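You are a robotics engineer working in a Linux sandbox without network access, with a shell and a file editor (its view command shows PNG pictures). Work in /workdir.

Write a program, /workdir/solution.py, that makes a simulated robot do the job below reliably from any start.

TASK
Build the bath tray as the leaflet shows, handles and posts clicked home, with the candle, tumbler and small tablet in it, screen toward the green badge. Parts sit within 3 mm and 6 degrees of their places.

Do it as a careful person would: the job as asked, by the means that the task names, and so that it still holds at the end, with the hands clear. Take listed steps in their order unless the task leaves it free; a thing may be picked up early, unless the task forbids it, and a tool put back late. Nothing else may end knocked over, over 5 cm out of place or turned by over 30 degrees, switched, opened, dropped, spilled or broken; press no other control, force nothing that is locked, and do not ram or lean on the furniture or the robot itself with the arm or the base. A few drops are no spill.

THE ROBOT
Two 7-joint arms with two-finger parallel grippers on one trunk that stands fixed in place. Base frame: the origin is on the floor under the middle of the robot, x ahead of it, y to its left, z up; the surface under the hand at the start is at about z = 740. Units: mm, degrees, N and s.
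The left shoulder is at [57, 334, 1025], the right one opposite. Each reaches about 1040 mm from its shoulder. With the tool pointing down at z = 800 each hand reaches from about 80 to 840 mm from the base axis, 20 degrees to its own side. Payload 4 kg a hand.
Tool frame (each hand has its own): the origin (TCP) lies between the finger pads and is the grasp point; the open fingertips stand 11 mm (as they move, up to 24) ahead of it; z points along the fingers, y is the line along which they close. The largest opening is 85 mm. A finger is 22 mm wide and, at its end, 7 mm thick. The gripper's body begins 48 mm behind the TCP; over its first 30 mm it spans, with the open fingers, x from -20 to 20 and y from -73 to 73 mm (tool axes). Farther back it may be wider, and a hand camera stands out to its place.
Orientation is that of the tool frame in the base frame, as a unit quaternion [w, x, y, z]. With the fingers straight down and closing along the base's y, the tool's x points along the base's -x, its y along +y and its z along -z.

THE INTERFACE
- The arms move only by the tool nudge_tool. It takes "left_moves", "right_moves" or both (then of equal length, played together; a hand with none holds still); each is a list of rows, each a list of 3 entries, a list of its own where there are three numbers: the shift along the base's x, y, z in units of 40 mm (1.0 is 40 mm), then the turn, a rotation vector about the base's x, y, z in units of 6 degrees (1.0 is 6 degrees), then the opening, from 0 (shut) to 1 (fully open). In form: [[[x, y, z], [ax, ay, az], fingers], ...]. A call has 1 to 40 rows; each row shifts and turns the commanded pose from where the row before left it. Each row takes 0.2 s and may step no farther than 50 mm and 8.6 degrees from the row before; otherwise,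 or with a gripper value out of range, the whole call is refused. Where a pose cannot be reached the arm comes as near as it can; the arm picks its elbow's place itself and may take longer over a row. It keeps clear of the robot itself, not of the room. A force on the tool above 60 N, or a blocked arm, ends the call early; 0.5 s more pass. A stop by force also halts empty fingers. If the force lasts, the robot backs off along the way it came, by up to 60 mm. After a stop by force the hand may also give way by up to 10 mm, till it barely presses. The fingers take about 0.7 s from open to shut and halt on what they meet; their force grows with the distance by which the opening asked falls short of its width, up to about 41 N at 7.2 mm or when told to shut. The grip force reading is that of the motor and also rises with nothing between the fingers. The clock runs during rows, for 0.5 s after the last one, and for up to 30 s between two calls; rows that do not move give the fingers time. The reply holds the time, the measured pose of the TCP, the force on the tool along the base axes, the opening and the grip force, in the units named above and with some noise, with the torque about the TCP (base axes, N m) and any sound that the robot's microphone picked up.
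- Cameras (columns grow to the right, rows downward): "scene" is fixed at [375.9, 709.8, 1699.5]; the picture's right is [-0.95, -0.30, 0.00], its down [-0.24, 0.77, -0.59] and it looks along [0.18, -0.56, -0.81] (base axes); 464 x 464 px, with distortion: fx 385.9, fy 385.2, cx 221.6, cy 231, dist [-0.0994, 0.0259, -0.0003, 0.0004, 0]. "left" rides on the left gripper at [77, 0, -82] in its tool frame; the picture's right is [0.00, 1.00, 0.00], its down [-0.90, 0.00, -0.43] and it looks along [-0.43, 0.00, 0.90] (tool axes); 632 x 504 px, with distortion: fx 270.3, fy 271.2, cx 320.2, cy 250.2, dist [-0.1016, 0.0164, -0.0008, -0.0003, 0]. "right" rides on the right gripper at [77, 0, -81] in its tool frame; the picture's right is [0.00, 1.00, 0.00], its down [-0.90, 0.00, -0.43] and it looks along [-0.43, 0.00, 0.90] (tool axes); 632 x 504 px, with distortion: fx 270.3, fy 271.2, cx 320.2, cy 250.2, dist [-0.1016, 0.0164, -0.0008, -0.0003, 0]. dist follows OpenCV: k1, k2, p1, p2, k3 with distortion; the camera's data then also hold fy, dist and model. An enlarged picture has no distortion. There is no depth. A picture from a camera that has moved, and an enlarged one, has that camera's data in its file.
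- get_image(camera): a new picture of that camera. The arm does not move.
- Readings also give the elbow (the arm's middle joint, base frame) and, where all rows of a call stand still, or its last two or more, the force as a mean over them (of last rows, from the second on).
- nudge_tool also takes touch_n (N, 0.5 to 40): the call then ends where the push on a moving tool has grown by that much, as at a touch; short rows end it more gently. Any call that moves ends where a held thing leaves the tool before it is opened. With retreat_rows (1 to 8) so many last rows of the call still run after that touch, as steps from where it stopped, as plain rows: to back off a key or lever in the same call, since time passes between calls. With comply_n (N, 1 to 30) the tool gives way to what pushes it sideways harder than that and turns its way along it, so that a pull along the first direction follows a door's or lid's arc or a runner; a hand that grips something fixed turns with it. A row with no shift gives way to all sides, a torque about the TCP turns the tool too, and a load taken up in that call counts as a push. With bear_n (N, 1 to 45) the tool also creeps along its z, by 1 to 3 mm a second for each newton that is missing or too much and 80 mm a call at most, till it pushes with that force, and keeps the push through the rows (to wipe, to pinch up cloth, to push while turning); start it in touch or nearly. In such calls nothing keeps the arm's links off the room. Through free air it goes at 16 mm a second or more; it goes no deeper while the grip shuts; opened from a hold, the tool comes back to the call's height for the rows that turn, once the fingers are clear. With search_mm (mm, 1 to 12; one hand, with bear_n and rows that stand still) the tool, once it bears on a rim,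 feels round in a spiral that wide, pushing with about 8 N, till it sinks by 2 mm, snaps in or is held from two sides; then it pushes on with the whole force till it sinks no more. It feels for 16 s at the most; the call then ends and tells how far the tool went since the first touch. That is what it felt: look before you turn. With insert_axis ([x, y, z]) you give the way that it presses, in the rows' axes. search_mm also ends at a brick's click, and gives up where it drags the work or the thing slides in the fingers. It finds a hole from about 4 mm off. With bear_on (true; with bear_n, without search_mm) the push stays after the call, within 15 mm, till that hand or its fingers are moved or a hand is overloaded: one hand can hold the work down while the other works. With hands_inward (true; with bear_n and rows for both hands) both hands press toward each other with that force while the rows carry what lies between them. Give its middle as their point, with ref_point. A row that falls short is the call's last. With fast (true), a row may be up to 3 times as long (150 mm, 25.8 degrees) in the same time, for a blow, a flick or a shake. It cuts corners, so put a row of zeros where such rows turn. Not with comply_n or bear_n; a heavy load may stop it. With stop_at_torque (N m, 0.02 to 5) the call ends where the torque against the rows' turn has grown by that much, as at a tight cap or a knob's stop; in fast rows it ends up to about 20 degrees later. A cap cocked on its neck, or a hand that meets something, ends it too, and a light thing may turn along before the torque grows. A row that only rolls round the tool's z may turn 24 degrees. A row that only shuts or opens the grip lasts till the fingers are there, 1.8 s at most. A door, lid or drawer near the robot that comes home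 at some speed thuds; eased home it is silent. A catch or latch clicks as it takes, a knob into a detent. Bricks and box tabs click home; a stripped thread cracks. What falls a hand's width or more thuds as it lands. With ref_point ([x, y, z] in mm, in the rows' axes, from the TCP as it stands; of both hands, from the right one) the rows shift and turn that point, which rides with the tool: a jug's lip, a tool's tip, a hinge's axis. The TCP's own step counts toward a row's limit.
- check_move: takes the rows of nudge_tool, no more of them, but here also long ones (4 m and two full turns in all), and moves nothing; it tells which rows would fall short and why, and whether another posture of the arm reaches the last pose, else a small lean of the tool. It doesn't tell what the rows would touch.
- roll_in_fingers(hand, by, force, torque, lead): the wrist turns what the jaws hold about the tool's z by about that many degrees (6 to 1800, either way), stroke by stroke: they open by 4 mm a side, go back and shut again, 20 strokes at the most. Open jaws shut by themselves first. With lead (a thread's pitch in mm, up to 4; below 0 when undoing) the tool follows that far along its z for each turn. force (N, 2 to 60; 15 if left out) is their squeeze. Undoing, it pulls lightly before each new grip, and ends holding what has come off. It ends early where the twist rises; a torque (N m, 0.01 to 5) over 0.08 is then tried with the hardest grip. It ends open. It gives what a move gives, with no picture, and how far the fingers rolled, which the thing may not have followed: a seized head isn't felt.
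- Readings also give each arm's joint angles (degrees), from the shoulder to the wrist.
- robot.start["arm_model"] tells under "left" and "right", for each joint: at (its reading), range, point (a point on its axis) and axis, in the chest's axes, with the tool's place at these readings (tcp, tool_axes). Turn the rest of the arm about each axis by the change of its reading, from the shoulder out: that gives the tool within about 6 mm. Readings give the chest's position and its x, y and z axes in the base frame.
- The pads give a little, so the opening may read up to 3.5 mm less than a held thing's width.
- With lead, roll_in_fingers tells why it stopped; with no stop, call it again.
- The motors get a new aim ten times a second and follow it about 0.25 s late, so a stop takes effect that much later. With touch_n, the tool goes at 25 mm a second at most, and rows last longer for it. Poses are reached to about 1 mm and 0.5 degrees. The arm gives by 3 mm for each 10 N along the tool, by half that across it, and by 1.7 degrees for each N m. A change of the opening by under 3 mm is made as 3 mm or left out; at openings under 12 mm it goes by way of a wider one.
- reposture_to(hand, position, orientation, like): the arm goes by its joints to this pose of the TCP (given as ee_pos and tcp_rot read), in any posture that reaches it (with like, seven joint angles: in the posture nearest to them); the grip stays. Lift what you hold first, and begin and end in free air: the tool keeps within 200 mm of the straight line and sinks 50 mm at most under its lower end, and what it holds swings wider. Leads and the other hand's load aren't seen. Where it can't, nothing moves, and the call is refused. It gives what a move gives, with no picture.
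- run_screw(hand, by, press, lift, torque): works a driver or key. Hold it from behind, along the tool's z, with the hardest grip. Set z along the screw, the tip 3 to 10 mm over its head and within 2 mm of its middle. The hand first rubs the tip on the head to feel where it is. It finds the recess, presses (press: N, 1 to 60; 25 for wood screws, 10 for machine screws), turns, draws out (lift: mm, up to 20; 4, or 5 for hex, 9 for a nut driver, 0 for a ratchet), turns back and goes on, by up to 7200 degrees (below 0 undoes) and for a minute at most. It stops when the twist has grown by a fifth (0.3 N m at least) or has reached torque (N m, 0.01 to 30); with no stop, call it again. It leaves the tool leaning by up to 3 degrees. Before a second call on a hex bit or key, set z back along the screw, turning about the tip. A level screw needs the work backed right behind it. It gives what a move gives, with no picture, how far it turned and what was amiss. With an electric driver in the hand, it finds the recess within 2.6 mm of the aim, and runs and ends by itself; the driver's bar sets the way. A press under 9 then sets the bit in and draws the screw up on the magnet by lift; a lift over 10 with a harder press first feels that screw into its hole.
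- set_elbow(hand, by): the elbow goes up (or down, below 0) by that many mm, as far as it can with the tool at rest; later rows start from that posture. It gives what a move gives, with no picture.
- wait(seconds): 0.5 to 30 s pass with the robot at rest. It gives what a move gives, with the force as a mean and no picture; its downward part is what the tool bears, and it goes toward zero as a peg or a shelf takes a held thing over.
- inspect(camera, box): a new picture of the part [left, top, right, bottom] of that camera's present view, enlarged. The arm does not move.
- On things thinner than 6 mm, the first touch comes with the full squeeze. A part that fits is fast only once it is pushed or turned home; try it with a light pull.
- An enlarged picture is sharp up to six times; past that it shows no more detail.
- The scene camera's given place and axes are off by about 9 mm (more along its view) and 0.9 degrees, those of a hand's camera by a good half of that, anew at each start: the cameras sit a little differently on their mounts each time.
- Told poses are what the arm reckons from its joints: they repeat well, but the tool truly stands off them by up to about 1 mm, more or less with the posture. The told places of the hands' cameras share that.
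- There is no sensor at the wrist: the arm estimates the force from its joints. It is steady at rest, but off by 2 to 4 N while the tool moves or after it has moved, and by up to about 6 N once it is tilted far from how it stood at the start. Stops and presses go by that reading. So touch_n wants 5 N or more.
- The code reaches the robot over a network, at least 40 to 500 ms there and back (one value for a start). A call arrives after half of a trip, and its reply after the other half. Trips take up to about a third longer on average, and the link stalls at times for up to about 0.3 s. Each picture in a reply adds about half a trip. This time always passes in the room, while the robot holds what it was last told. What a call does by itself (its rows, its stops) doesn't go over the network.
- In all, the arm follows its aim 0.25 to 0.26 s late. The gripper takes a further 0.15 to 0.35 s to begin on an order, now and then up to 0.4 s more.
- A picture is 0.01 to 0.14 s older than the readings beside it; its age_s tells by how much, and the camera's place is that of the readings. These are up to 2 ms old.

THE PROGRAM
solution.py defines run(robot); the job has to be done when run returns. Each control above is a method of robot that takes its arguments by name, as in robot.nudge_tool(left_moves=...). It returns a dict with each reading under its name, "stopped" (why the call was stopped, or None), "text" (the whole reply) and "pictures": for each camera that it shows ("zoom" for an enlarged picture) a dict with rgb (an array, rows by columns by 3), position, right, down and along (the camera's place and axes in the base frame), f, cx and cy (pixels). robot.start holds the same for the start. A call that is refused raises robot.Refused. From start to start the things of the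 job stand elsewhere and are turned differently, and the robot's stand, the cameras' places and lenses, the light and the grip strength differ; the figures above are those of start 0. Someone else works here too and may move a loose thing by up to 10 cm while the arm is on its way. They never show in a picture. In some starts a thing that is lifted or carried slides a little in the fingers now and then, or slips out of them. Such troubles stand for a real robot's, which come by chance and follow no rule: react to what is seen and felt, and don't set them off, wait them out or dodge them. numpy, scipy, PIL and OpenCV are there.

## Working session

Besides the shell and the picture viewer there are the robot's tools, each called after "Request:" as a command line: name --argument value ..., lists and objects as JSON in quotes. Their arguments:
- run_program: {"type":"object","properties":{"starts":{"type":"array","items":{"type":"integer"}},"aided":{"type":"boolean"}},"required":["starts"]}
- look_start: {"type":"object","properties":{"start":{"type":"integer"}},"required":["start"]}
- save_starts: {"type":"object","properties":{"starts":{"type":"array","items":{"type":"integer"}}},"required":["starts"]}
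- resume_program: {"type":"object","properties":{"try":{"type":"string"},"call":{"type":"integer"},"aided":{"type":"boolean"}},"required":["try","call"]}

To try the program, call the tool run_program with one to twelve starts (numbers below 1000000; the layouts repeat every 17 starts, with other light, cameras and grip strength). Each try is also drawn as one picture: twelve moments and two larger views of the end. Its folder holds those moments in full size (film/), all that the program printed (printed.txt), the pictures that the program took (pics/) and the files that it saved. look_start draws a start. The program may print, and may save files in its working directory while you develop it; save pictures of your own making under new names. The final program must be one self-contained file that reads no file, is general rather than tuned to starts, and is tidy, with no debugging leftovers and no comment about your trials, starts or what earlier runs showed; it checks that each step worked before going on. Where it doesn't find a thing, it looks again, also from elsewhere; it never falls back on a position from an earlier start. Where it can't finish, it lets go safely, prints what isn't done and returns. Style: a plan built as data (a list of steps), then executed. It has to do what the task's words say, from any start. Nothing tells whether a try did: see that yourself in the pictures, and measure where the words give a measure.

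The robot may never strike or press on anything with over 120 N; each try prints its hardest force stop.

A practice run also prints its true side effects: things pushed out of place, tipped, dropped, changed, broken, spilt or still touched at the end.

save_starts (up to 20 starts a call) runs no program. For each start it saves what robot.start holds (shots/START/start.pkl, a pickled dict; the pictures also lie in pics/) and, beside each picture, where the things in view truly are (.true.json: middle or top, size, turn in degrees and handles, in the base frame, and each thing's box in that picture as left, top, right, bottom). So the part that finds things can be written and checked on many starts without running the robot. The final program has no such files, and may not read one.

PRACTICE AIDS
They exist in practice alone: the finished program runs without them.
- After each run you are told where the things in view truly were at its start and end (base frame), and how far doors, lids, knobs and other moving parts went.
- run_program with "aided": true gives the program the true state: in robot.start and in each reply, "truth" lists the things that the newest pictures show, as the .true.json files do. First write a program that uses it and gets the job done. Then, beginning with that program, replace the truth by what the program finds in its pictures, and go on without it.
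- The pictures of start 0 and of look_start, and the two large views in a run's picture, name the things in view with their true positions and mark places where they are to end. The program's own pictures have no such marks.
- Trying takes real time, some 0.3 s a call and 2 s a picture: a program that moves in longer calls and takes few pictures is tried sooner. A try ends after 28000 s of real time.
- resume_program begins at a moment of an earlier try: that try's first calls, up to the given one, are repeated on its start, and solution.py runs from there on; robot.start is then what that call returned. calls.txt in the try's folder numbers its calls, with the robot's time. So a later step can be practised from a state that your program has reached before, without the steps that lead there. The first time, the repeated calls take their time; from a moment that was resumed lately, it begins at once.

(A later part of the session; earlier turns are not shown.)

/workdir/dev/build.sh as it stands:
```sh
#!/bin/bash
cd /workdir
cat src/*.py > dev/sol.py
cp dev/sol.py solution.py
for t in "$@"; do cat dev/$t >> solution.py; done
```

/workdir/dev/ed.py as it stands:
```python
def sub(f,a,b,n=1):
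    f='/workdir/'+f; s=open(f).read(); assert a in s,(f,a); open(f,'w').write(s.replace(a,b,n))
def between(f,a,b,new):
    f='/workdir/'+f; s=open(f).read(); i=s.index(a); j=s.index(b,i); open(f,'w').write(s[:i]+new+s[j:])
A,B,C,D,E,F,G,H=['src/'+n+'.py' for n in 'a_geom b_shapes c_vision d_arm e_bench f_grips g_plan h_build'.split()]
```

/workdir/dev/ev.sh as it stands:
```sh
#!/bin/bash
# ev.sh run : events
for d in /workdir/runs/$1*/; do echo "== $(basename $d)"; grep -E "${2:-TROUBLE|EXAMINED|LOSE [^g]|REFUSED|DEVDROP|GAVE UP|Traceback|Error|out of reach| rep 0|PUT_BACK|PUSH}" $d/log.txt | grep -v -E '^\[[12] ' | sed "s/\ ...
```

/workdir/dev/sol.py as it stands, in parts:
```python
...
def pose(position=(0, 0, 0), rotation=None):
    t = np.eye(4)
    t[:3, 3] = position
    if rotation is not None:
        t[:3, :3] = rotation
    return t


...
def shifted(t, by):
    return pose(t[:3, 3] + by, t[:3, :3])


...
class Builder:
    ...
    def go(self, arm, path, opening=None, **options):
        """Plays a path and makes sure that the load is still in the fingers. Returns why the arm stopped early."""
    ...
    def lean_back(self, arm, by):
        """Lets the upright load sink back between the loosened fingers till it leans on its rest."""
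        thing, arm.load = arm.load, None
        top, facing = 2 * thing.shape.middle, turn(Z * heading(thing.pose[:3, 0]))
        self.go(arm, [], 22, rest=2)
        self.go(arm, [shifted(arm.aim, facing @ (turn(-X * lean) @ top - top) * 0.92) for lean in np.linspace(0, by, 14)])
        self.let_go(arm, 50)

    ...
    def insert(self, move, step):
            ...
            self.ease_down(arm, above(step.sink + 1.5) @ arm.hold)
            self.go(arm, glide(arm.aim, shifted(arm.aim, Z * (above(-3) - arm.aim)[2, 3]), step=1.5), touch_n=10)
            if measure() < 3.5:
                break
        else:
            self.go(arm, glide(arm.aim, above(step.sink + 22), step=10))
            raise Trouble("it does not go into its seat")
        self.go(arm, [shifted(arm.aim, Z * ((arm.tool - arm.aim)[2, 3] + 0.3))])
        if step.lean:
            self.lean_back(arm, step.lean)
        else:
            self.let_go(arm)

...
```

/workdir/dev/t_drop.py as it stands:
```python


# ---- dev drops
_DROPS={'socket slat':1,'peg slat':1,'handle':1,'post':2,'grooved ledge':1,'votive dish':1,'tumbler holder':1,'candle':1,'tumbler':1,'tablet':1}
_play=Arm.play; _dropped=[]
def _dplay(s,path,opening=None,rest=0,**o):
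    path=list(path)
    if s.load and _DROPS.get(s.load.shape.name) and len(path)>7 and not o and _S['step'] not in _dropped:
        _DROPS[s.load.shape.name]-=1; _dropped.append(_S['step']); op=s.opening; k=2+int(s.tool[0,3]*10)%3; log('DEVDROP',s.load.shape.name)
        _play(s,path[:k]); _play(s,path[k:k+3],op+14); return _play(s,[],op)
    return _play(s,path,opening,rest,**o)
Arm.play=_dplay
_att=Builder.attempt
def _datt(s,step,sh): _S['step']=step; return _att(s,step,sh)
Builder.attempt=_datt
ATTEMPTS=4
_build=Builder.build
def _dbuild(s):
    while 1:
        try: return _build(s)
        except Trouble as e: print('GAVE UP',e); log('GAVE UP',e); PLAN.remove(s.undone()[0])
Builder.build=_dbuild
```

Request:
run_program --starts '[233,234,235,236,237,248]'

```text
start 233: the program ran to its end; ended at 894 s after 554 calls; force stops 0; side effects: none; picture: runs/020_start233/film.png
truly, at the start (base frame, mm): bath tray frame middle [543.0, 130.0, 759.0], turned -90.0 degrees; peg slat middle [461.0, 604.0, 751.0], turned 10.0 degrees; plain slat middle [481.0, -258.0, 747.0], turned 1.0 degrees; socket slat middle [588.0, 552.0, 755.0], turned -4.0 degrees; plain slat middle [362.0, 636.0, 747.0], turned 1.0 degrees; socket slat middle [556.0, -263.0, 755.0], turned 0.0 degrees; plain slat middle [717.0, 630.0, 747.0], turned 51.0 degrees; peg slat middle [397.0, -236.0, 751.0], turned -2.0 degrees; back bar middle [825.0, -213.0, 747.0], turned 153.0 degrees; grooved ledge middle [642.0, -296.0, 750.0], turned -87.0 degrees; votive dish middle [370.0, 197.0, 753.0], turned 54.0 degrees; tumbler holder middle [365.0, 84.0, 754.0], turned 46.0 degrees; votive candle middle [677.0, 286.0, 763.0], turned 111.0 degrees; tumbler middle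 [717.0, 415.0, 784.0], turned 115.0 degrees; small tablet middle [701.0, -31.0, 814.0], turned -93.0 degrees; tray handle middle [362.0, 359.0, 757.0], turned -16.0 degrees
truly, at the end (base frame, mm): bath tray frame middle [541.0, 130.0, 759.0], turned -90.0 degrees; peg slat middle [542.0, 328.0, 779.0], turned -90.0 degrees; plain slat middle [541.0, -2.0, 775.0], turned -90.0 degrees; socket slat middle [542.0, 196.0, 783.0], turned -90.0 degrees; plain slat middle [542.0, 262.0, 775.0], turned -90.0 degrees; socket slat middle [542.0, 64.0, 783.0], turned -90.0 degrees; plain slat middle [541.0, 130.0, 775.0], turned 90.0 degrees; peg slat middle [541.0, -67.0, 779.0], turned -90.0 degrees; back bar middle [568.0, 130.0, 874.0], turned -90.0 degrees; grooved ledge middle [516.0, 131.0, 792.0], turned -90.0 degrees; votive dish middle [542.0, 328.0, 794.0], turned 83.0 degrees; tumbler holder middle [541.0, -67.0, 795.0], turned 16.0 degrees; votive candle middle [542.0, 328.0, 818.0], turned 111.0 degrees; tumbler middle [541.0, -67.0, 839.0], turned 70.0 degrees; small tablet middle [542.0, 131.0, 856.0], turned -90.0 degrees; tray handle middle [541.0, 392.0, 785.0], turned -90.0 degrees
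The bath tray is built.

start 234: the program ran to its end; ended at 893 s after 565 calls; force stops 0; side effects: none; picture: runs/020_start234/film.png
truly, at the start (base frame, mm): bath tray frame middle [562.0, -14.0, 759.0], turned -89.0 degrees; peg slat middle [628.0, 425.0, 751.0], turned -1.0 degrees; plain slat middle [477.0, -418.0, 747.0], turned -3.0 degrees; socket slat middle [529.0, 491.0, 755.0], turned -16.0 degrees; plain slat middle [375.0, 413.0, 747.0], turned -3.0 degrees; socket slat middle [551.0, -429.0, 755.0], turned -5.0 degrees; plain slat middle [733.0, 412.0, 747.0], turned -161.0 degrees; peg slat middle [376.0, -407.0, 751.0], turned 13.0 degrees; back bar middle [803.0, -358.0, 747.0], turned -99.0 degrees; grooved ledge middle [643.0, -421.0, 750.0], turned -81.0 degrees; votive dish middle [416.0, 83.0, 753.0], turned -12.0 degrees; tumbler holder middle [407.0, -38.0, 754.0], turned 78.0 degrees; votive candle middle [788.0, 109.0, 763.0], turned -12.0 degrees; tumbler middle [748.0, 252.0, 784.0], turned -177.0 degrees; small tablet middle [712.0, -159.0, 814.0], turned -102.0 degrees; tray handle middle [372.0, 186.0, 751.0], turned 162.0 degrees
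truly, at the end (base frame, mm): bath tray frame middle [562.0, -14.0, 759.0], turned -89.0 degrees; peg slat middle [559.0, 184.0, 779.0], turned -89.0 degrees; plain slat middle [565.0, -145.0, 775.0], turned 91.0 degrees; socket slat middle [561.0, 52.0, 783.0], turned -89.0 degrees; plain slat middle [560.0, 118.0, 775.0], turned -89.0 degrees; socket slat middle [563.0, -80.0, 783.0], turned -89.0 degrees; plain slat middle [562.0, -14.0, 775.0], turned -89.0 degrees; peg slat middle [565.0, -212.0, 779.0], turned 91.0 degrees; back bar middle [588.0, -13.0, 874.0], turned -89.0 degrees; grooved ledge middle [537.0, -14.0, 792.0], turned 91.0 degrees; votive dish middle [559.0, 184.0, 794.0], turned 5.0 degrees; tumbler holder middle [566.0, -211.0, 795.0], turned 50.0 degrees; votive candle middle [558.0, 184.0, 818.0], turned -86.0 degrees; tumbler middle [565.0, -211.0, 839.0], turned 139.0 degrees; small tablet middle [564.0, -13.0, 857.0], turned -89.0 degrees; tray handle middle [567.0, -275.0, 785.0], turned 91.0 degrees
The bath tray is built.

start 235: the program ran to its end; ended at 1205 s after 602 calls; force stops 0; side effects: none; picture: runs/020_start235/film.png
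truly, at the start (base frame, mm): bath tray frame middle [508.0, 41.0, 759.0], turned -90.0 degrees; peg slat middle [434.0, 503.0, 751.0], turned -13.0 degrees; plain slat middle [399.0, -370.0, 747.0], turned -19.0 degrees; socket slat middle [546.0, 481.0, 755.0], turned 2.0 degrees; plain slat middle [335.0, 458.0, 747.0], turned -6.0 degrees; socket slat middle [498.0, -378.0, 755.0], turned -5.0 degrees; plain slat middle [665.0, 491.0, 747.0], turned 174.0 degrees; peg slat middle [304.0, -176.0, 751.0], turned -176.0 degrees; back bar middle [786.0, -332.0, 747.0], turned 130.0 degrees; grooved ledge middle [579.0, -395.0, 750.0], turned -87.0 degrees; votive dish middle [340.0, 125.0, 753.0], turned 157.0 degrees; tumbler holder middle [335.0, 6.0, 754.0], turned -102.0 degrees; votive candle middle [655.0, 254.0, 763.0], turned -52.0 degrees; tumbler middle [748.0, 249.0, 784.0], turned 88.0 degrees; small tablet middle [664.0, -122.0, 814.0], turned -105.0 degrees; tray handle middle [349.0, 263.0, 751.0], turned -49.0 degrees
truly, at the end (base frame, mm): bath tray frame middle [508.0, 41.0, 759.0], turned -90.0 degrees; peg slat middle [506.0, 239.0, 779.0], turned -90.0 degrees; plain slat middle [509.0, -91.0, 775.0], turned -90.0 degrees; socket slat middle [508.0, 107.0, 783.0], turned -90.0 degrees; plain slat middle [508.0, 42.0, 775.0], turned -90.0 degrees; socket slat middle [508.0, -25.0, 783.0], turned -90.0 degrees; plain slat middle [507.0, 173.0, 775.0], turned 90.0 degrees; peg slat middle [509.0, -157.0, 779.0], turned -89.0 degrees; back bar middle [534.0, 41.0, 874.0], turned -90.0 degrees; grooved ledge middle [482.0, 41.0, 792.0], turned 90.0 degrees; votive dish middle [506.0, 239.0, 794.0], turned 173.0 degrees; tumbler holder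 middle [509.0, -157.0, 795.0], turned -102.0 degrees; votive candle middle [505.0, 239.0, 818.0], turned -54.0 degrees; tumbler middle [509.0, -157.0, 839.0], turned 43.0 degrees; small tablet middle [509.0, 41.0, 857.0], turned -90.0 degrees; tray handle middle [509.0, -221.0, 785.0], turned 90.0 degrees
The bath tray is built.

start 236: the program ran to its end; ended at 978 s after 546 calls; force stops 0; side effects: none; picture: runs/020_start236/film.png
truly, at the start (base frame, mm): bath tray frame middle [554.0, 88.0, 759.0], turned -89.0 degrees; peg slat middle [474.0, 506.0, 751.0], turned 2.0 degrees; plain slat middle [479.0, -332.0, 747.0], turned 2.0 degrees; socket slat middle [566.0, 616.0, 755.0], turned -168.0 degrees; plain slat middle [395.0, 590.0, 747.0], turned 9.0 degrees; socket slat middle [545.0, -331.0, 755.0], turned 2.0 degrees; plain slat middle [674.0, 513.0, 747.0], turned 8.0 degrees; peg slat middle [376.0, -285.0, 751.0], turned -9.0 degrees; back bar middle [750.0, -307.0, 747.0], turned 159.0 degrees; grooved ledge middle [602.0, -296.0, 750.0], turned -92.0 degrees; votive dish middle [380.0, 189.0, 753.0], turned -169.0 degrees; tumbler holder middle [366.0, 48.0, 754.0], turned 4.0 degrees; votive candle middle [535.0, 462.0, 763.0], turned -174.0 degrees; tumbler middle [729.0, 252.0, 784.0], turned -81.0 degrees; small tablet middle [729.0, -59.0, 814.0], turned -98.0 degrees; tray handle middle [384.0, 295.0, 751.0], turned 154.0 degrees
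truly, at the end (base frame, mm): bath tray frame middle [554.0, 88.0, 759.0], turned -89.0 degrees; peg slat middle [550.0, 286.0, 779.0], turned -89.0 degrees; plain slat middle [558.0, -44.0, 775.0], turned 91.0 degrees; socket slat middle [553.0, 154.0, 783.0], turned -89.0 degrees; plain slat middle [552.0, 220.0, 775.0], turned -89.0 degrees; socket slat middle [556.0, 23.0, 783.0], turned -89.0 degrees; plain slat middle [554.0, 88.0, 775.0], turned -89.0 degrees; peg slat middle [559.0, -109.0, 779.0], turned -89.0 degrees; back bar middle [580.0, 89.0, 874.0], turned -89.0 degrees; grooved ledge middle [530.0, 88.0, 792.0], turned -88.0 degrees; votive dish middle [550.0, 285.0, 794.0], turned -137.0 degrees; tumbler holder middle [559.0, -109.0, 795.0], turned -11.0 degrees; votive candle middle [550.0, 285.0, 818.0], turned 172.0 degrees; tumbler middle [558.0, -109.0, 839.0], turned -124.0 degrees; small tablet middle [557.0, 88.0, 858.0], turned -89.0 degrees; tray handle middle [561.0, -174.0, 785.0], turned 91.0 degrees
The bath tray is built.

start 237: the program ran to its end; ended at 908 s after 552 calls; force stops 0; side effects: none; picture: runs/020_start237/film.png
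truly, at the start (base frame, mm): bath tray frame middle [501.0, 62.0, 759.0], turned -87.0 degrees; peg slat middle [402.0, 461.0, 751.0], turned 11.0 degrees; plain slat middle [432.0, -367.0, 747.0], turned 0.0 degrees; socket slat middle [493.0, 480.0, 755.0], turned -9.0 degrees; plain slat middle [311.0, 466.0, 747.0], turned -3.0 degrees; socket slat middle [510.0, -365.0, 755.0], turned 9.0 degrees; plain slat middle [629.0, 531.0, 747.0], turned -44.0 degrees; peg slat middle [365.0, -357.0, 751.0], turned 3.0 degrees; back bar middle [746.0, -364.0, 747.0], turned 87.0 degrees; grooved ledge middle [592.0, -338.0, 750.0], turned 89.0 degrees; votive dish middle [350.0, 279.0, 753.0], turned 61.0 degrees; tumbler holder middle [343.0, 35.0, 754.0], turned -113.0 degrees; votive candle middle [644.0, 207.0, 763.0], turned 115.0 degrees; tumbler middle [671.0, 313.0, 784.0], turned 119.0 degrees; small tablet middle [714.0, -133.0, 814.0], turned -73.0 degrees; tray handle middle [336.0, 163.0, 751.0], turned -10.0 degrees
truly, at the end (base frame, mm): bath tray frame middle [501.0, 62.0, 759.0], turned -87.0 degrees; peg slat middle [490.0, 260.0, 779.0], turned -87.0 degrees; plain slat middle [509.0, -70.0, 775.0], turned 93.0 degrees; socket slat middle [498.0, 128.0, 783.0], turned -87.0 degrees; plain slat middle [501.0, 62.0, 775.0], turned -87.0 degrees; socket slat middle [505.0, -4.0, 783.0], turned -87.0 degrees; plain slat middle [494.0, 194.0, 775.0], turned -87.0 degrees; peg slat middle [512.0, -135.0, 779.0], turned 93.0 degrees; back bar middle [527.0, 63.0, 874.0], turned 93.0 degrees; grooved ledge middle [476.0, 60.0, 792.0], turned 93.0 degrees; votive dish middle [489.0, 260.0, 794.0], turned 4.0 degrees; tumbler holder middle [512.0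, -135.0, 795.0], turned -140.0 degrees; votive candle middle [489.0, 259.0, 818.0], turned 118.0 degrees; tumbler middle [512.0, -135.0, 839.0], turned 77.0 degrees; small tablet middle [502.0, 62.0, 857.0], turned -87.0 degrees; tray handle middle [515.0, -200.0, 785.0], turned 93.0 degrees
The bath tray is built.

start 248: the program ran to its end; ended at 829 s after 564 calls; force stops 0; side effects: none; picture: runs/020_start248/film.png
truly, at the start (base frame, mm): bath tray frame middle [555.0, -29.0, 759.0], turned -90.0 degrees; peg slat middle [447.0, 397.0, 751.0], turned 2.0 degrees; plain slat middle [469.0, -455.0, 747.0], turned 0.0 degrees; socket slat middle [557.0, 410.0, 755.0], turned -174.0 degrees; plain slat middle [370.0, 363.0, 747.0], turned -1.0 degrees; socket slat middle [539.0, -426.0, 755.0], turned -2.0 degrees; plain slat middle [650.0, 457.0, 747.0], turned -8.0 degrees; peg slat middle [354.0, -461.0, 751.0], turned -1.0 degrees; back bar middle [719.0, -471.0, 747.0], turned 33.0 degrees; grooved ledge middle [707.0, -376.0, 750.0], turned -1.0 degrees; votive dish middle [364.0, 29.0, 753.0], turned 117.0 degrees; tumbler holder middle [376.0, -77.0, 754.0], turned -147.0 degrees; votive candle middle [694.0, 288.0, 763.0], turned -18.0 degrees; tumbler middle [806.0, 124.0, 784.0], turned -176.0 degrees; small tablet middle [725.0, -225.0, 814.0], turned -98.0 degrees; tray handle middle [375.0, 208.0, 751.0], turned -50.0 degrees
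truly, at the end (base frame, mm): bath tray frame middle [555.0, -28.0, 759.0], turned -90.0 degrees; peg slat middle [554.0, 170.0, 779.0], turned -90.0 degrees; plain slat middle [554.0, -160.0, 775.0], turned 90.0 degrees; socket slat middle [555.0, 38.0, 783.0], turned -90.0 degrees; plain slat middle [555.0, -28.0, 775.0], turned -90.0 degrees; socket slat middle [555.0, -94.0, 783.0], turned -90.0 degrees; plain slat middle [555.0, 104.0, 775.0], turned -90.0 degrees; peg slat middle [555.0, -226.0, 779.0], turned 90.0 degrees; back bar middle [580.0, -28.0, 874.0], turned 90.0 degrees; grooved ledge middle [530.0, -27.0, 792.0], turned 90.0 degrees; votive dish middle [553.0, 170.0, 794.0], turned 147.0 degrees; tumbler holder middle [555.0, -225.0, 795.0], turned -176.0 degrees; votive candle middle [553.0, 170.0, 818.0], turned -34.0 degrees; tumbler middle [554.0, -225.0, 839.0], turned 154.0 degrees; small tablet middle [556.0, -28.0, 857.0], turned -90.0 degrees; tray handle middle [555.0, -290.0, 785.0], turned 90.0 degrees
The bath tray is built.
```

```bash
cd /workdir/dev; cp sol.py good_020.py; ./ev.sh 020; grep -h -E "fit check tablet|front_view" ../runs/020*/log.txt | sed 's/\.0\([],]\)/\1/g; s/, /,/g' | cut -c1-130
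```

```text
== 020_start233
== 020_start234
== 020_start235
[219 504] EXAMINED peg slat kept [304,-177,751] tilt 0 flip [1,1,1]
== 020_start236
== 020_start237
== 020_start248
[537 846]   fit check tablet 2 sup 0.77 n 654 weak 0.75 d [-0.1,0.7,-1.2] r [-0.5,0.5,0.1] at [542.9,131.8,855.6]
[548 845]   fit check tablet 2 sup 0.75 n 715 weak 0.69 d [0.9,1.2,-0.9] r [-0.1,-1.1,0.1] at [565.1,-13.4,855.5]
[583 1148]   fit check tablet 2 sup 0.78 n 689 weak 0.75 d [0.8,-0.2,-1.1] r [-0.2,-0.3,0] at [510.5,41.2,855.6]
[529 926]   fit check tablet 2 sup 0.75 n 734 weak 0.64 d [0.5,-1,-0.1] r [0.1,-1.6,0.1] at [557.5,87.3,856.9]
[534 857]   fit check tablet 2 sup 0.77 n 682 weak 0.70 d [0.7,0.5,-1.8] r [-0.1,0,-0.1] at [503.4,62,854.8]
[547 783]   fit check tablet 2 sup 0.80 n 689 weak 0.71 d [0.7,-0.9,-0.8] r [0.1,-1,-0] at [556.8,-29.7,855.2]
```

View /workdir/runs/020_start236/film.png

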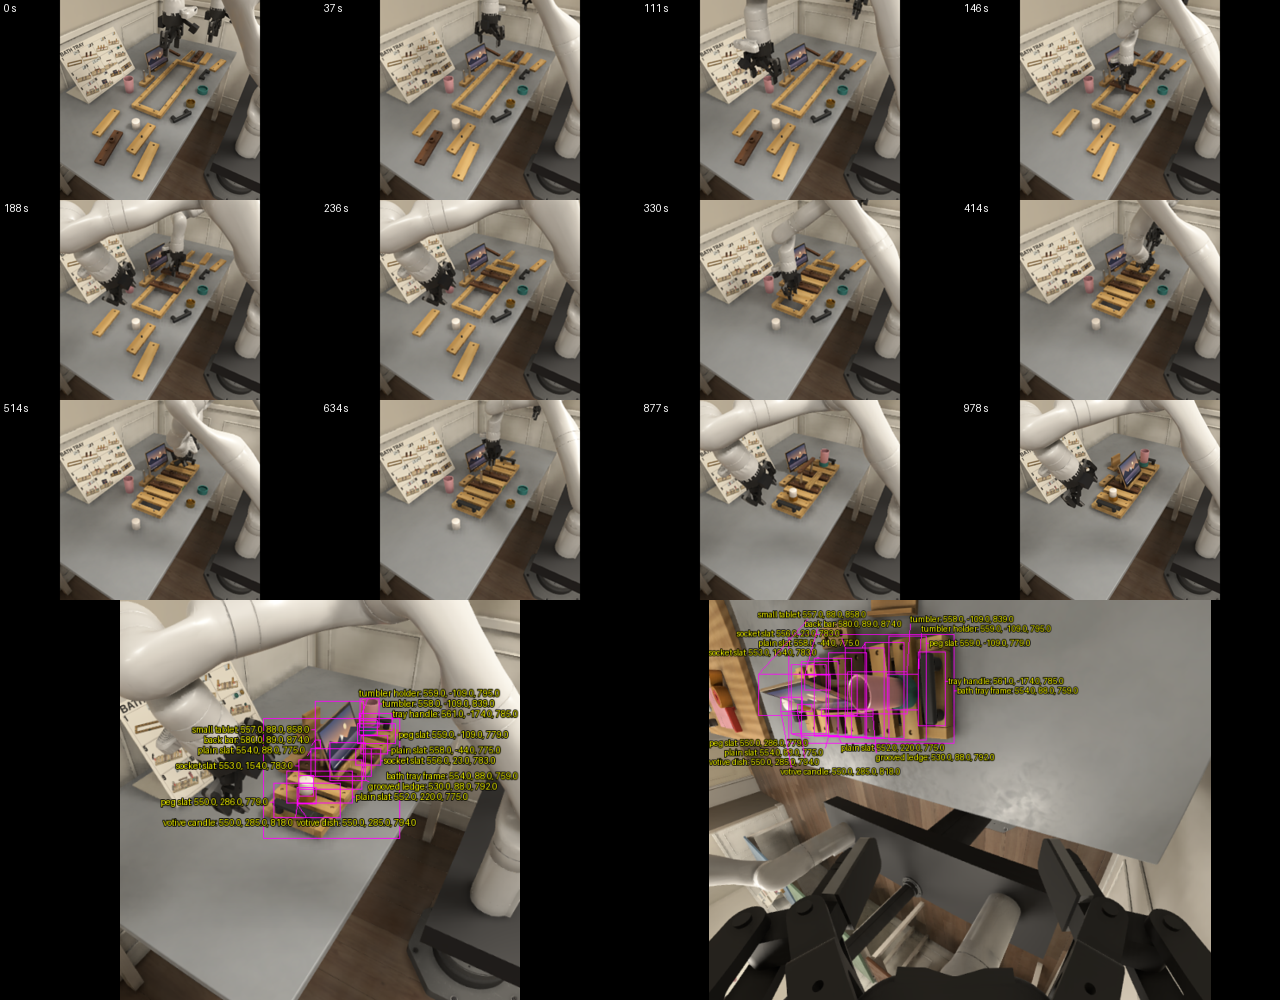

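```bash
cd /workdir/dev; python3 - <<'E'
from ed import *
sub(H,'''        if step.lean:
            self.lean_back(arm, step.lean)
''','''        if step.lean:
            self.go(arm, [shifted(arm.aim, -2.5 * thing.pose[:3, 1])])      # to the front of the groove
            self.lean_back(arm, step.lean)
''')
sub('dev/t_drop.py',"'grooved ledge':1,","'grooved ledge':1,'back bar':1,")
sub('dev/t_drop.py',"ATTEMPTS=4","ATTEMPTS=6")
E
./build.sh t_log.py t_drop.py; df -h /workdir | tail -1; du -sh ../runs
```

```text
/dev/vda        252G  4.2G   77G   6% /
2.8G	../runs
```

Request:
run_program --starts '[256,257,260,268]' --aided true

```text
start 256: the program ran to its end; ended at 2879 s after 1394 calls; force stops 0; side effects: none; picture: runs/021_start256/film.png
truly, at the start (base frame, mm): bath tray frame middle [530.0, -60.0, 759.0], turned -91.0 degrees; peg slat middle [507.0, 322.0, 751.0], turned 111.0 degrees; plain slat middle [469.0, -474.0, 747.0], turned -2.0 degrees; socket slat middle [673.0, 466.0, 755.0], turned 105.0 degrees; plain slat middle [363.0, 313.0, 747.0], turned -179.0 degrees; socket slat middle [584.0, -451.0, 755.0], turned -12.0 degrees; plain slat middle [718.0, 327.0, 747.0], turned 100.0 degrees; peg slat middle [367.0, -447.0, 751.0], turned 3.0 degrees; back bar middle [835.0, -335.0, 747.0], turned 83.0 degrees; grooved ledge middle [734.0, -544.0, 750.0], turned 91.0 degrees; votive dish middle [374.0, -12.0, 753.0], turned -93.0 degrees; tumbler holder middle [367.0, -106.0, 754.0], turned 119.0 degrees; votive candle middle [710.0, 244.0, 763.0], turned -50.0 degrees; tumbler middle [784.0, 82.0, 784.0], turned -8.0 degrees; small tablet middle [685.0, -227.0, 814.0], turned -106.0 degrees; tray handle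 middle [382.0, 113.0, 751.0], turned 148.0 degrees
truly, at the end (base frame, mm): bath tray frame middle [530.0, -60.0, 759.0], turned -91.0 degrees; peg slat middle [532.0, 138.0, 779.0], turned 89.0 degrees; plain slat middle [529.0, -192.0, 775.0], turned 89.0 degrees; socket slat middle [531.0, 6.0, 783.0], turned -91.0 degrees; plain slat middle [531.0, -60.0, 775.0], turned -91.0 degrees; socket slat middle [529.0, -126.0, 783.0], turned -91.0 degrees; plain slat middle [532.0, 72.0, 775.0], turned 89.0 degrees; peg slat middle [528.0, -258.0, 779.0], turned 89.0 degrees; back bar middle [556.0, -59.0, 860.0], turned 90.0 degrees; grooved ledge middle [505.0, -60.0, 792.0], turned -91.0 degrees; votive dish middle [532.0, 138.0, 795.0], turned 56.0 degrees; tumbler holder middle [528.0, -257.0, 796.0], turned 90.0 degrees; votive candle middle [672.0, 257.0, 759.0], turned -14.0 degrees; tumbler middle [528.0, -257.0, 839.0], turned 153.0 degrees; small tablet middle [671.0, -220.0, 815.0], turned -106.0 degrees; tray handle middle [527.0, -322.0, 785.0], turned 89.0 degrees
GAVE UP post (right): it slipped out of the fingers
GAVE UP back bar (middle): it does not sit in its place
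GAVE UP candle (left): the arm has no posture for that pose
GAVE UP tablet (middle): it is not to be seen
The bath tray is built.

start 257: the program ran to its end; ended at 3108 s after 1262 calls; force stops 0; side effects: bc dish was dropped, not set down; bc slat0 was dropped, not set down; bc ledge was dropped, not set down; bc tablet was dropped, not set down; bc tumbler was dropped, not set down; bc slat2 was dropped, not set down; picture: runs/021_start257/film.png
truly, at the start (base frame, mm): bath tray frame middle [564.0, 27.0, 759.0], turned -90.0 degrees; peg slat middle [466.0, 486.0, 751.0], turned -5.0 degrees; plain slat middle [466.0, -369.0, 747.0], turned 2.0 degrees; socket slat middle [561.0, 476.0, 755.0], turned 1.0 degrees; plain slat middle [387.0, 408.0, 747.0], turned -8.0 degrees; socket slat middle [543.0, -356.0, 755.0], turned 1.0 degrees; plain slat middle [630.0, 453.0, 747.0], turned -4.0 degrees; peg slat middle [371.0, -351.0, 751.0], turned 9.0 degrees; back bar middle [865.0, -307.0, 747.0], turned -165.0 degrees; grooved ledge middle [633.0, -361.0, 750.0], turned -89.0 degrees; votive dish middle [407.0, 95.0, 753.0], turned 66.0 degrees; tumbler holder middle [410.0, -38.0, 754.0], turned 173.0 degrees; votive candle middle [759.0, 186.0, 763.0], turned 101.0 degrees; tumbler middle [790.0, 419.0, 784.0], turned 179.0 degrees; small tablet middle [743.0, -110.0, 814.0], turned -99.0 degrees; tray handle middle [396.0, 238.0, 751.0], turned -146.0 degrees
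truly, at the end (base frame, mm): bath tray frame middle [564.0, 27.0, 759.0], turned -90.0 degrees; peg slat middle [565.0, 225.0, 779.0], turned -90.0 degrees; plain slat middle [564.0, -104.0, 775.0], turned 90.0 degrees; socket slat middle [564.0, 94.0, 783.0], turned -90.0 degrees; plain slat middle [564.0, 27.0, 775.0], turned -90.0 degrees; socket slat middle [564.0, -39.0, 783.0], turned -90.0 degrees; plain slat middle [564.0, 159.0, 775.0], turned -90.0 degrees; peg slat middle [564.0, -170.0, 779.0], turned 90.0 degrees; back bar middle [589.0, 28.0, 874.0], turned -91.0 degrees; grooved ledge middle [575.0, -349.0, 753.0], turned -48.0 degrees; votive dish middle [565.0, 225.0, 795.0], turned 86.0 degrees; tumbler holder middle [563.0, -170.0, 795.0], turned 143.0 degrees; votive candle middle [564.0, 225.0, 818.0], turned -117.0 degrees; tumbler middle [562.0, -170.0, 839.0], turned 42.0 degrees; small tablet middle [675.0, -81.0, 774.0], turned -90.0 degrees; tray handle middle [564.0, -235.0, 785.0], turned 90.0 degrees
GAVE UP grooved ledge (middle): it slipped out of the fingers
GAVE UP tablet (middle): it is not to be seen
The bath tray is built.

start 260: the program ran to its end; ended at 3021 s after 1292 calls; force stops 0; side effects: none; picture: runs/021_start260/film.png
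truly, at the start (base frame, mm): bath tray frame middle [536.0, 160.0, 759.0], turned -92.0 degrees; peg slat middle [467.0, 553.0, 751.0], turned -2.0 degrees; plain slat middle [477.0, -258.0, 747.0], turned 0.0 degrees; socket slat middle [559.0, 607.0, 755.0], turned -20.0 degrees; plain slat middle [395.0, 572.0, 747.0], turned 4.0 degrees; socket slat middle [879.0, -213.0, 755.0], turned 158.0 degrees; plain slat middle [711.0, 552.0, 747.0], turned -19.0 degrees; peg slat middle [367.0, -347.0, 751.0], turned -10.0 degrees; back bar middle [754.0, -248.0, 747.0], turned -118.0 degrees; grooved ledge middle [625.0, -346.0, 750.0], turned -84.0 degrees; votive dish middle [358.0, 271.0, 753.0], turned -4.0 degrees; tumbler holder middle [377.0, 90.0, 754.0], turned -115.0 degrees; votive candle middle [731.0, 348.0, 763.0], turned 98.0 degrees; tumbler middle [687.0, 99.0, 784.0], turned 158.0 degrees; small tablet middle [776.0, 21.0, 814.0], turned -84.0 degrees; tray handle middle [330.0, 515.0, 751.0], turned 4.0 degrees
truly, at the end (base frame, mm): bath tray frame middle [535.0, 160.0, 759.0], turned -92.0 degrees; peg slat middle [528.0, -37.0, 779.0], turned -92.0 degrees; plain slat middle [530.0, 29.0, 775.0], turned -92.0 degrees; socket slat middle [601.0, 517.0, 753.0], turned 139.0 degrees; plain slat middle [540.0, 292.0, 775.0], turned -92.0 degrees; socket slat middle [533.0, 95.0, 783.0], turned -92.0 degrees; plain slat middle [535.0, 160.0, 775.0], turned -92.0 degrees; peg slat middle [542.0, 358.0, 779.0], turned -92.0 degrees; back bar middle [754.0, -248.0, 747.0], turned -118.0 degrees; grooved ledge middle [625.0, -346.0, 750.0], turned -84.0 degrees; votive dish middle [396.0, 313.0, 752.0], turned 165.0 degrees; tumbler holder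 middle [377.0, 90.0, 754.0], turned -115.0 degrees; votive candle middle [542.0, 358.0, 814.0], turned 97.0 degrees; tumbler middle [577.0, -3.0, 26.0], turned -129.0 degrees; small tablet middle [676.0, -23.0, 766.0], turned -89.0 degrees; tray handle middle [526.0, -102.0, 785.0], turned 88.0 degrees
GAVE UP socket slat (left): the arm has no posture for that pose
GAVE UP post (left): the arm has no posture for that pose
GAVE UP grooved ledge (middle): the arm has no posture for that pose
GAVE UP back bar (middle): the arm has no posture for that pose
GAVE UP tumbler holder (right): the arm has no posture for that pose
GAVE UP votive dish (left): the arm has no posture for that pose
GAVE UP candle (left): it does not sit in its place
GAVE UP tumbler (right): it is not to be seen
GAVE UP tablet (middle): the arm has no posture for that pose
The left hand is not clear: the arm has no posture for that pose.
The bath tray is built.

start 268: the program ran to its end; ended at 3047 s after 1300 calls; force stops 0; side effects: bc tumbler was dropped, not set down; bc ledge was dropped, not set down; bc tablet was dropped, not set down; bc slat0 was dropped, not set down; picture: runs/021_start268/film.png
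truly, at the start (base frame, mm): bath tray frame middle [562.0, -14.0, 759.0], turned -89.0 degrees; peg slat middle [628.0, 425.0, 751.0], turned -1.0 degrees; plain slat middle [477.0, -418.0, 747.0], turned -3.0 degrees; socket slat middle [529.0, 491.0, 755.0], turned -16.0 degrees; plain slat middle [375.0, 413.0, 747.0], turned -3.0 degrees; socket slat middle [551.0, -429.0, 755.0], turned -5.0 degrees; plain slat middle [733.0, 412.0, 747.0], turned -161.0 degrees; peg slat middle [376.0, -407.0, 751.0], turned 13.0 degrees; back bar middle [803.0, -358.0, 747.0], turned -99.0 degrees; grooved ledge middle [643.0, -421.0, 750.0], turned -81.0 degrees; votive dish middle [416.0, 83.0, 753.0], turned -12.0 degrees; tumbler holder middle [407.0, -38.0, 754.0], turned 78.0 degrees; votive candle middle [788.0, 109.0, 763.0], turned -12.0 degrees; tumbler middle [748.0, 252.0, 784.0], turned -177.0 degrees; small tablet middle [712.0, -159.0, 814.0], turned -102.0 degrees; tray handle middle [372.0, 186.0, 751.0], turned 162.0 degrees
truly, at the end (base frame, mm): bath tray frame middle [562.0, -14.0, 759.0], turned -89.0 degrees; peg slat middle [560.0, 184.0, 779.0], turned -89.0 degrees; plain slat middle [565.0, -146.0, 775.0], turned 91.0 degrees; socket slat middle [561.0, 53.0, 783.0], turned -89.0 degrees; plain slat middle [561.0, 118.0, 775.0], turned -89.0 degrees; socket slat middle [564.0, -80.0, 783.0], turned -89.0 degrees; plain slat middle [563.0, -14.0, 775.0], turned -89.0 degrees; peg slat middle [565.0, -211.0, 779.0], turned 91.0 degrees; back bar middle [557.0, -3.0, 852.0], turned -117.0 degrees; grooved ledge middle [537.0, -14.0, 792.0], turned 91.0 degrees; votive dish middle [560.0, 184.0, 794.0], turned 35.0 degrees; tumbler holder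 middle [565.0, -212.0, 795.0], turned -63.0 degrees; votive candle middle [559.0, 184.0, 818.0], turned 87.0 degrees; tumbler middle [565.0, -212.0, 839.0], turned -122.0 degrees; small tablet middle [718.0, -88.0, 772.0], turned -149.0 degrees; tray handle middle [566.0, -276.0, 785.0], turned 91.0 degrees
GAVE UP post (right): no grip suits it as it lies
GAVE UP back bar (middle): it does not sit in its place
GAVE UP tablet (middle): it is not to be seen
The bath tray is built.
```

```bash
cd /workdir/dev; ./build.sh t_log.py; ./ev.sh 021_start256 "TROUBLE|EXAMINED|REFUSED|DEVDROP|GAVE UP|Traceback|Error|out of reach|PUT_BACK|PUSH" 110; ./ev.sh 021_start257 "TROUBLE|EXAMINED|REFUSED|DEVDROP|GAVE UP|Traceback|Error|out of reach|PUT_BACK|PUSH" 110
```

```text
== 021_start256
[38 124] DEVDROP socket slat
[41 128] TROUBLE insert it slipped out of the fingers
[53 164] EXAMINED socket slat kept [671,466,757] tilt 0 flip [1,1,1]
[59 175] TROUBLE pick it slipped out of the fingers
[71 211] EXAMINED socket slat kept [672,464,757] tilt 0 flip [1,1,1]
[73 215] TROUBLE pick things are no longer where they were
[87 254] EXAMINED socket slat kept [697,543,757] tilt 0 flip [1,1,1]
[227 425] DEVDROP peg slat
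[230 429] TROUBLE insert it slipped out of the fingers
[242 459] EXAMINED peg slat kept [514,276,753] tilt 1 flip [1,1,1]
[281 498] TROUBLE insert it does not go into its seat
[281 498] PUT_BACK 
[363 595] TROUBLE pick it slipped out of the fingers
[377 632] EXAMINED handle DROPPED [522,38,755] tilt 0 flip [1,1,1]
[383 645] EXAMINED handle kept [382,112,753] tilt 92 flip [1,1,1]
[389 657] DEVDROP handle
[392 661] TROUBLE hand_over it slipped out of the fingers
[406 697] EXAMINED handle kept [365,91,758] tilt 180 flip [1,1,1]
[519 882] DEVDROP post
[522 885] TROUBLE insert it slipped out of the fingers
[534 912] EXAMINED post kept [670,-36,749] tilt 89 flip [1,1,1]
[574 970] DEVDROP post
[577 973] TROUBLE set_down it slipped out of the fingers
[589 1001] EXAMINED post kept [654,-39,749] tilt 90 flip [1,1,1]
[651 1117] GAVE UP post (right): it slipped out of the fingers
[657 1131] DEVDROP grooved ledge
[660 1136] TROUBLE insert it slipped out of the fingers
[674 1172] EXAMINED grooved ledge kept [723,-536,750] tilt 0 flip [1,1,1]
[697 1200] PUSH 
[718 1251] EXAMINED back bar kept [759,-323,748] tilt 1 flip [1,1,1]
[724 1265] TROUBLE pick it slipped out of the fingers
[738 1298] EXAMINED back bar kept [764,-323,748] tilt 1 flip [1,1,1]
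[744 1312] DEVDROP back bar
[747 1315] TROUBLE insert it slipped out of the fingers
[761 1348] EXAMINED back bar kept [751,-325,748] tilt 1 flip [1,1,1]
[792 1392] TROUBLE check it does not sit in its place
[855 1477] GAVE UP back bar (middle): it does not sit in its place
[864 1495] DEVDROP tumbler holder
[867 1499] TROUBLE insert it slipped out of the fingers
[879 1525] EXAMINED tumbler holder kept [393,-135,755] tilt 0 flip [-1,-1,1]
[912 1569] DEVDROP votive dish
[915 1573] TROUBLE insert it slipped out of the fingers
[929 1604] EXAMINED votive dish kept [423,43,765] tilt 84 flip [-1,-1,1]
[964 1661] DEVDROP candle
[967 1665] TROUBLE insert it slipped out of the fingers
[979 1691] EXAMINED candle kept [673,256,760] tilt 90 flip [-1,-1,1]
[980 1694] TROUBLE pick the arm has no posture for that pose
[984 1700] GAVE UP candle (left): the arm has no posture for that pose
[990 1710] DEVDROP tumbler
[993 1714] TROUBLE insert it slipped out of the fingers
[1005 1736] EXAMINED tumbler kept [731,-26,767] tilt 88 flip [1,1,1]
[1049 1804] DEVDROP tablet
[1052 1808] TROUBLE insert it slipped out of the fingers
[1172 2174] TROUBLE attempt it is not to be seen
[1393 2868] GAVE UP tablet (middle): it is not to be seen
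== 021_start257
[37 134] DEVDROP socket slat
[40 140] TROUBLE insert it slipped out of the fingers
[52 179] EXAMINED socket slat kept [564,428,757] tilt 1 flip [1,1,1]
[185 379] DEVDROP peg slat
[188 384] TROUBLE insert it slipped out of the fingers
[200 416] EXAMINED peg slat kept [469,469,752] tilt 2 flip [1,1,1]
[255 509] DEVDROP handle
[258 514] TROUBLE hand_over it slipped out of the fingers
[270 551] EXAMINED handle kept [448,158,753] tilt 90 flip [1,1,1]
[373 730] DEVDROP post
[376 735] TROUBLE insert it slipped out of the fingers
[390 767] EXAMINED post kept [773,100,759] tilt 106 flip [1,1,1]
[434 860] DEVDROP post
[437 866] TROUBLE set_down it slipped out of the fingers
[449 896] EXAMINED post kept [691,48,774] tilt 94 flip [1,1,1]
[472 960] TROUBLE pick the fingers met something on their way to it
[487 999] EXAMINED post DROPPED [431,69,744] tilt 90 flip [1,1,1]
[500 1033] EXAMINED post kept [402,42,748] tilt 90 flip [1,1,1]
[507 1059] TROUBLE pick it slipped out of the fingers
[521 1094] EXAMINED post kept [406,40,749] tilt 90 flip [1,1,1]
[565 1173] DEVDROP grooved ledge
[568 1178] TROUBLE insert it slipped out of the fingers
[582 1217] EXAMINED grooved ledge kept [629,-341,754] tilt 90 flip [1,1,1]
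[582 1217] PUSH 
[601 1273] EXAMINED grooved ledge kept [619,-351,754] tilt 91 flip [1,-1,-1]
[601 1273] PUSH 
[618 1326] EXAMINED grooved ledge kept [608,-339,754] tilt 90 flip [1,1,1]
[618 1326] PUSH 
[637 1382] EXAMINED grooved ledge kept [598,-350,752] tilt 91 flip [1,-1,-1]
[637 1382] PUSH 
[654 1436] EXAMINED grooved ledge kept [587,-338,754] tilt 90 flip [1,1,1]
[654 1436] PUSH 
[659 1456] GAVE UP grooved ledge (middle): it slipped out of the fingers
[673 1492] EXAMINED grooved ledge kept [575,-350,754] tilt 90 flip [1,-1,-1]
[679 1506] DEVDROP back bar
[682 1510] TROUBLE insert it slipped out of the fingers
[694 1534] EXAMINED back bar kept [867,-314,748] tilt 1 flip [1,1,1]
[722 1577] DEVDROP tumbler holder
[725 1582] TROUBLE insert it slipped out of the fingers
[737 1611] EXAMINED tumbler holder kept [476,-96,797] tilt 1 flip [-1,1,-1]
[767 1660] DEVDROP votive dish
[770 1664] TROUBLE insert it slipped out of the fingers
[784 1699] EXAMINED votive dish kept [422,106,754] tilt 0 flip [1,1,1]
[812 1740] DEVDROP candle
[815 1744] TROUBLE insert it slipped out of the fingers
[829 1777] EXAMINED candle kept [692,243,760] tilt 89 flip [-1,-1,1]
[860 1828] DEVDROP tumbler
[863 1833] TROUBLE insert it slipped out of the fingers
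[875 1859] EXAMINED tumbler kept [875,487,768] tilt 88 flip [1,1,1]
[922 1944] DEVDROP tablet
[925 1950] TROUBLE insert it slipped out of the fingers
[1041 2342] TROUBLE attempt it is not to be seen
[1260 3095] GAVE UP tablet (middle): it is not to be seen
```

```bash
cd /workdir/dev; ./ev.sh 021_start260 "TROUBLE|EXAMINED|REFUSED|DEVDROP|GAVE UP|Traceback|Error|out of reach|PUT_BACK|PUSH" 110 | grep -v "insert it slipped" | head -40; ./ev.sh 021_start268 "TROUBLE|EXAMINED|REFUSED|GAVE UP|Traceback|Error|out of reach|PUT_BACK|PUSH" 110 | grep -v "insert it slipped"; grep -h -B1 "no posture" ../runs/021_start2{56,60}/log.txt | grep PICK | cut -d' ' -f3- | uniq | sed 's/\.0\([],]\)/\1/g; s/, /,/g'
```

```text
== 021_start260
[37 124] DEVDROP socket slat
[52 167] EXAMINED socket slat kept [600,518,755] tilt 170 flip [1,1,1]
[53 174] TROUBLE pick the arm has no posture for that pose
[57 199] GAVE UP socket slat (left): the arm has no posture for that pose
[156 349] DEVDROP peg slat
[171 386] EXAMINED peg slat kept [518,537,752] tilt 155 flip [1,1,1]
[209 455]   . l nud 7  [568.4,355.6,912.9] F [1,-2,-2] w 59.2  left hand out of reach,approached as far as the
[253 537] DEVDROP handle
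[256 541] TROUBLE hand_over it slipped out of the fingers
[268 575] EXAMINED handle DROPPED [533,325,756] tilt 0 flip [1,1,1]
[274 589] EXAMINED handle kept [371,389,752] tilt 88 flip [1,1,1]
[380 768] DEVDROP post
[395 800] EXAMINED post kept [640,181,749] tilt 88 flip [1,1,1]
[424 843] TROUBLE check it does not sit in its place
[448 909] EXAMINED post DROPPED [563,226,828] tilt 1 flip [1,1,1]
[486 1007] EXAMINED post DROPPED [563,227,827] tilt 1 flip [1,1,1]
[487 1010] TROUBLE search the arm has no posture for that pose
[494 1024] TROUBLE insert the arm has no posture for that pose
[494 1024] PUT_BACK 
[509 1051] TROUBLE insert the arm has no posture for that pose
[509 1051] PUT_BACK 
[522 1073] TROUBLE insert the arm has no posture for that pose
[522 1073] GAVE UP post (left): the arm has no posture for that pose
[522 1073] PUT_BACK 
[522 1073] DEVDROP post
[525 1077] TROUBLE set_down it slipped out of the fingers
[537 1110] EXAMINED post kept [650,243,750] tilt 90 flip [1,1,1]
[569 1198] TROUBLE search the arm has no posture for that pose
[606 1256] TROUBLE pick the arm has no posture for that pose
[611 1262] GAVE UP grooved ledge (middle): the arm has no posture for that pose
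[612 1263] TROUBLE pick the arm has no posture for that pose
[617 1270] GAVE UP back bar (middle): the arm has no posture for that pose
[618 1271] TROUBLE pick the arm has no posture for that pose
[623 1277] GAVE UP tumbler holder (right): the arm has no posture for that pose
[629 1289] DEVDROP votive dish
[644 1324] EXAMINED votive dish kept [395,313,753] tilt 179 flip [-1,-1,1]
[645 1330] TROUBLE pick the arm has no posture for that pose
[649 1352] GAVE UP votive dish (left): the arm has no posture for that pose
[655 1364] DEVDROP candle
== 021_start268
[54 175] EXAMINED socket slat kept [537,397,756] tilt 2 flip [1,1,1]
[190 389] EXAMINED peg slat kept [616,372,752] tilt 1 flip [1,1,1]
[248 481] TROUBLE hand_over it slipped out of the fingers
[262 519] EXAMINED handle kept [384,146,752] tilt 92 flip [1,1,1]
[386 736] EXAMINED post kept [659,88,771] tilt 60 flip [1,1,1]
[422 819] PUSH 
[422 819] TROUBLE push no grip suits it as it lies
[422 819] PUSH 
[422 819] TROUBLE push no grip suits it as it lies
[422 819] PUSH 
[422 819] TROUBLE push no grip suits it as it lies
[422 819] PUSH 
[422 819] TROUBLE push no grip suits it as it lies
[422 819] PUSH 
[422 819] TROUBLE push no grip suits it as it lies
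[422 819] PUSH 
[422 819] TROUBLE push no grip suits it as it lies
[422 819] GAVE UP post (right): no grip suits it as it lies
[443 901] EXAMINED grooved ledge kept [639,-421,751] tilt 1 flip [1,1,1]
[488 982] EXAMINED back bar kept [939,-371,747] tilt 1 flip [1,1,1]
[488 982] PUSH 
[505 1021] EXAMINED back bar kept [881,-355,747] tilt 1 flip [1,1,1]
[505 1021] PUSH 
[522 1063] EXAMINED back bar kept [811,-336,747] tilt 2 flip [-1,-1,1]
[553 1112] TROUBLE check it does not sit in its place
[616 1208] GAVE UP back bar (middle): it does not sit in its place
[640 1260] EXAMINED tumbler holder kept [377,-107,754] tilt 180 flip [1,1,1]
[704 1377] EXAMINED votive dish kept [384,100,754] tilt 180 flip [-1,-1,1]
[765 1499] EXAMINED candle kept [741,88,762] tilt 89 flip [1,1,1]
[850 1688] EXAMINED tumbler kept [335,569,767] tilt 88 flip [1,1,1]
[858 1709] REFUSED reposture_to it found no way there; nothing moved
[858 1709] TROUBLE hand_over Traceback (most recent call last):
[858 1709] PUT_BACK 
[1018 2135] EXAMINED back bar DROPPED [305,166,749] tilt 98 flip [1,1,1]
[1025 2155] EXAMINED back bar DROPPED [305,252,749] tilt 98 flip [1,1,1]
[1031 2174] EXAMINED back bar DROPPED [305,317,749] tilt 82 flip [1,1,1]
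[1051 2230] EXAMINED back bar DROPPED [305,70,749] tilt 82 flip [1,1,1]
[1059 2246] EXAMINED back bar DROPPED [305,31,749] tilt 82 flip [1,1,1]
[1066 2266] EXAMINED back bar DROPPED [301,-289,746] tilt 172 flip [1,1,1]
[1075 2295] TROUBLE search no hand can get there
[1132 2475] TROUBLE attempt it is not to be seen
[1299 3035] GAVE UP tablet (middle): it is not to be seen
```

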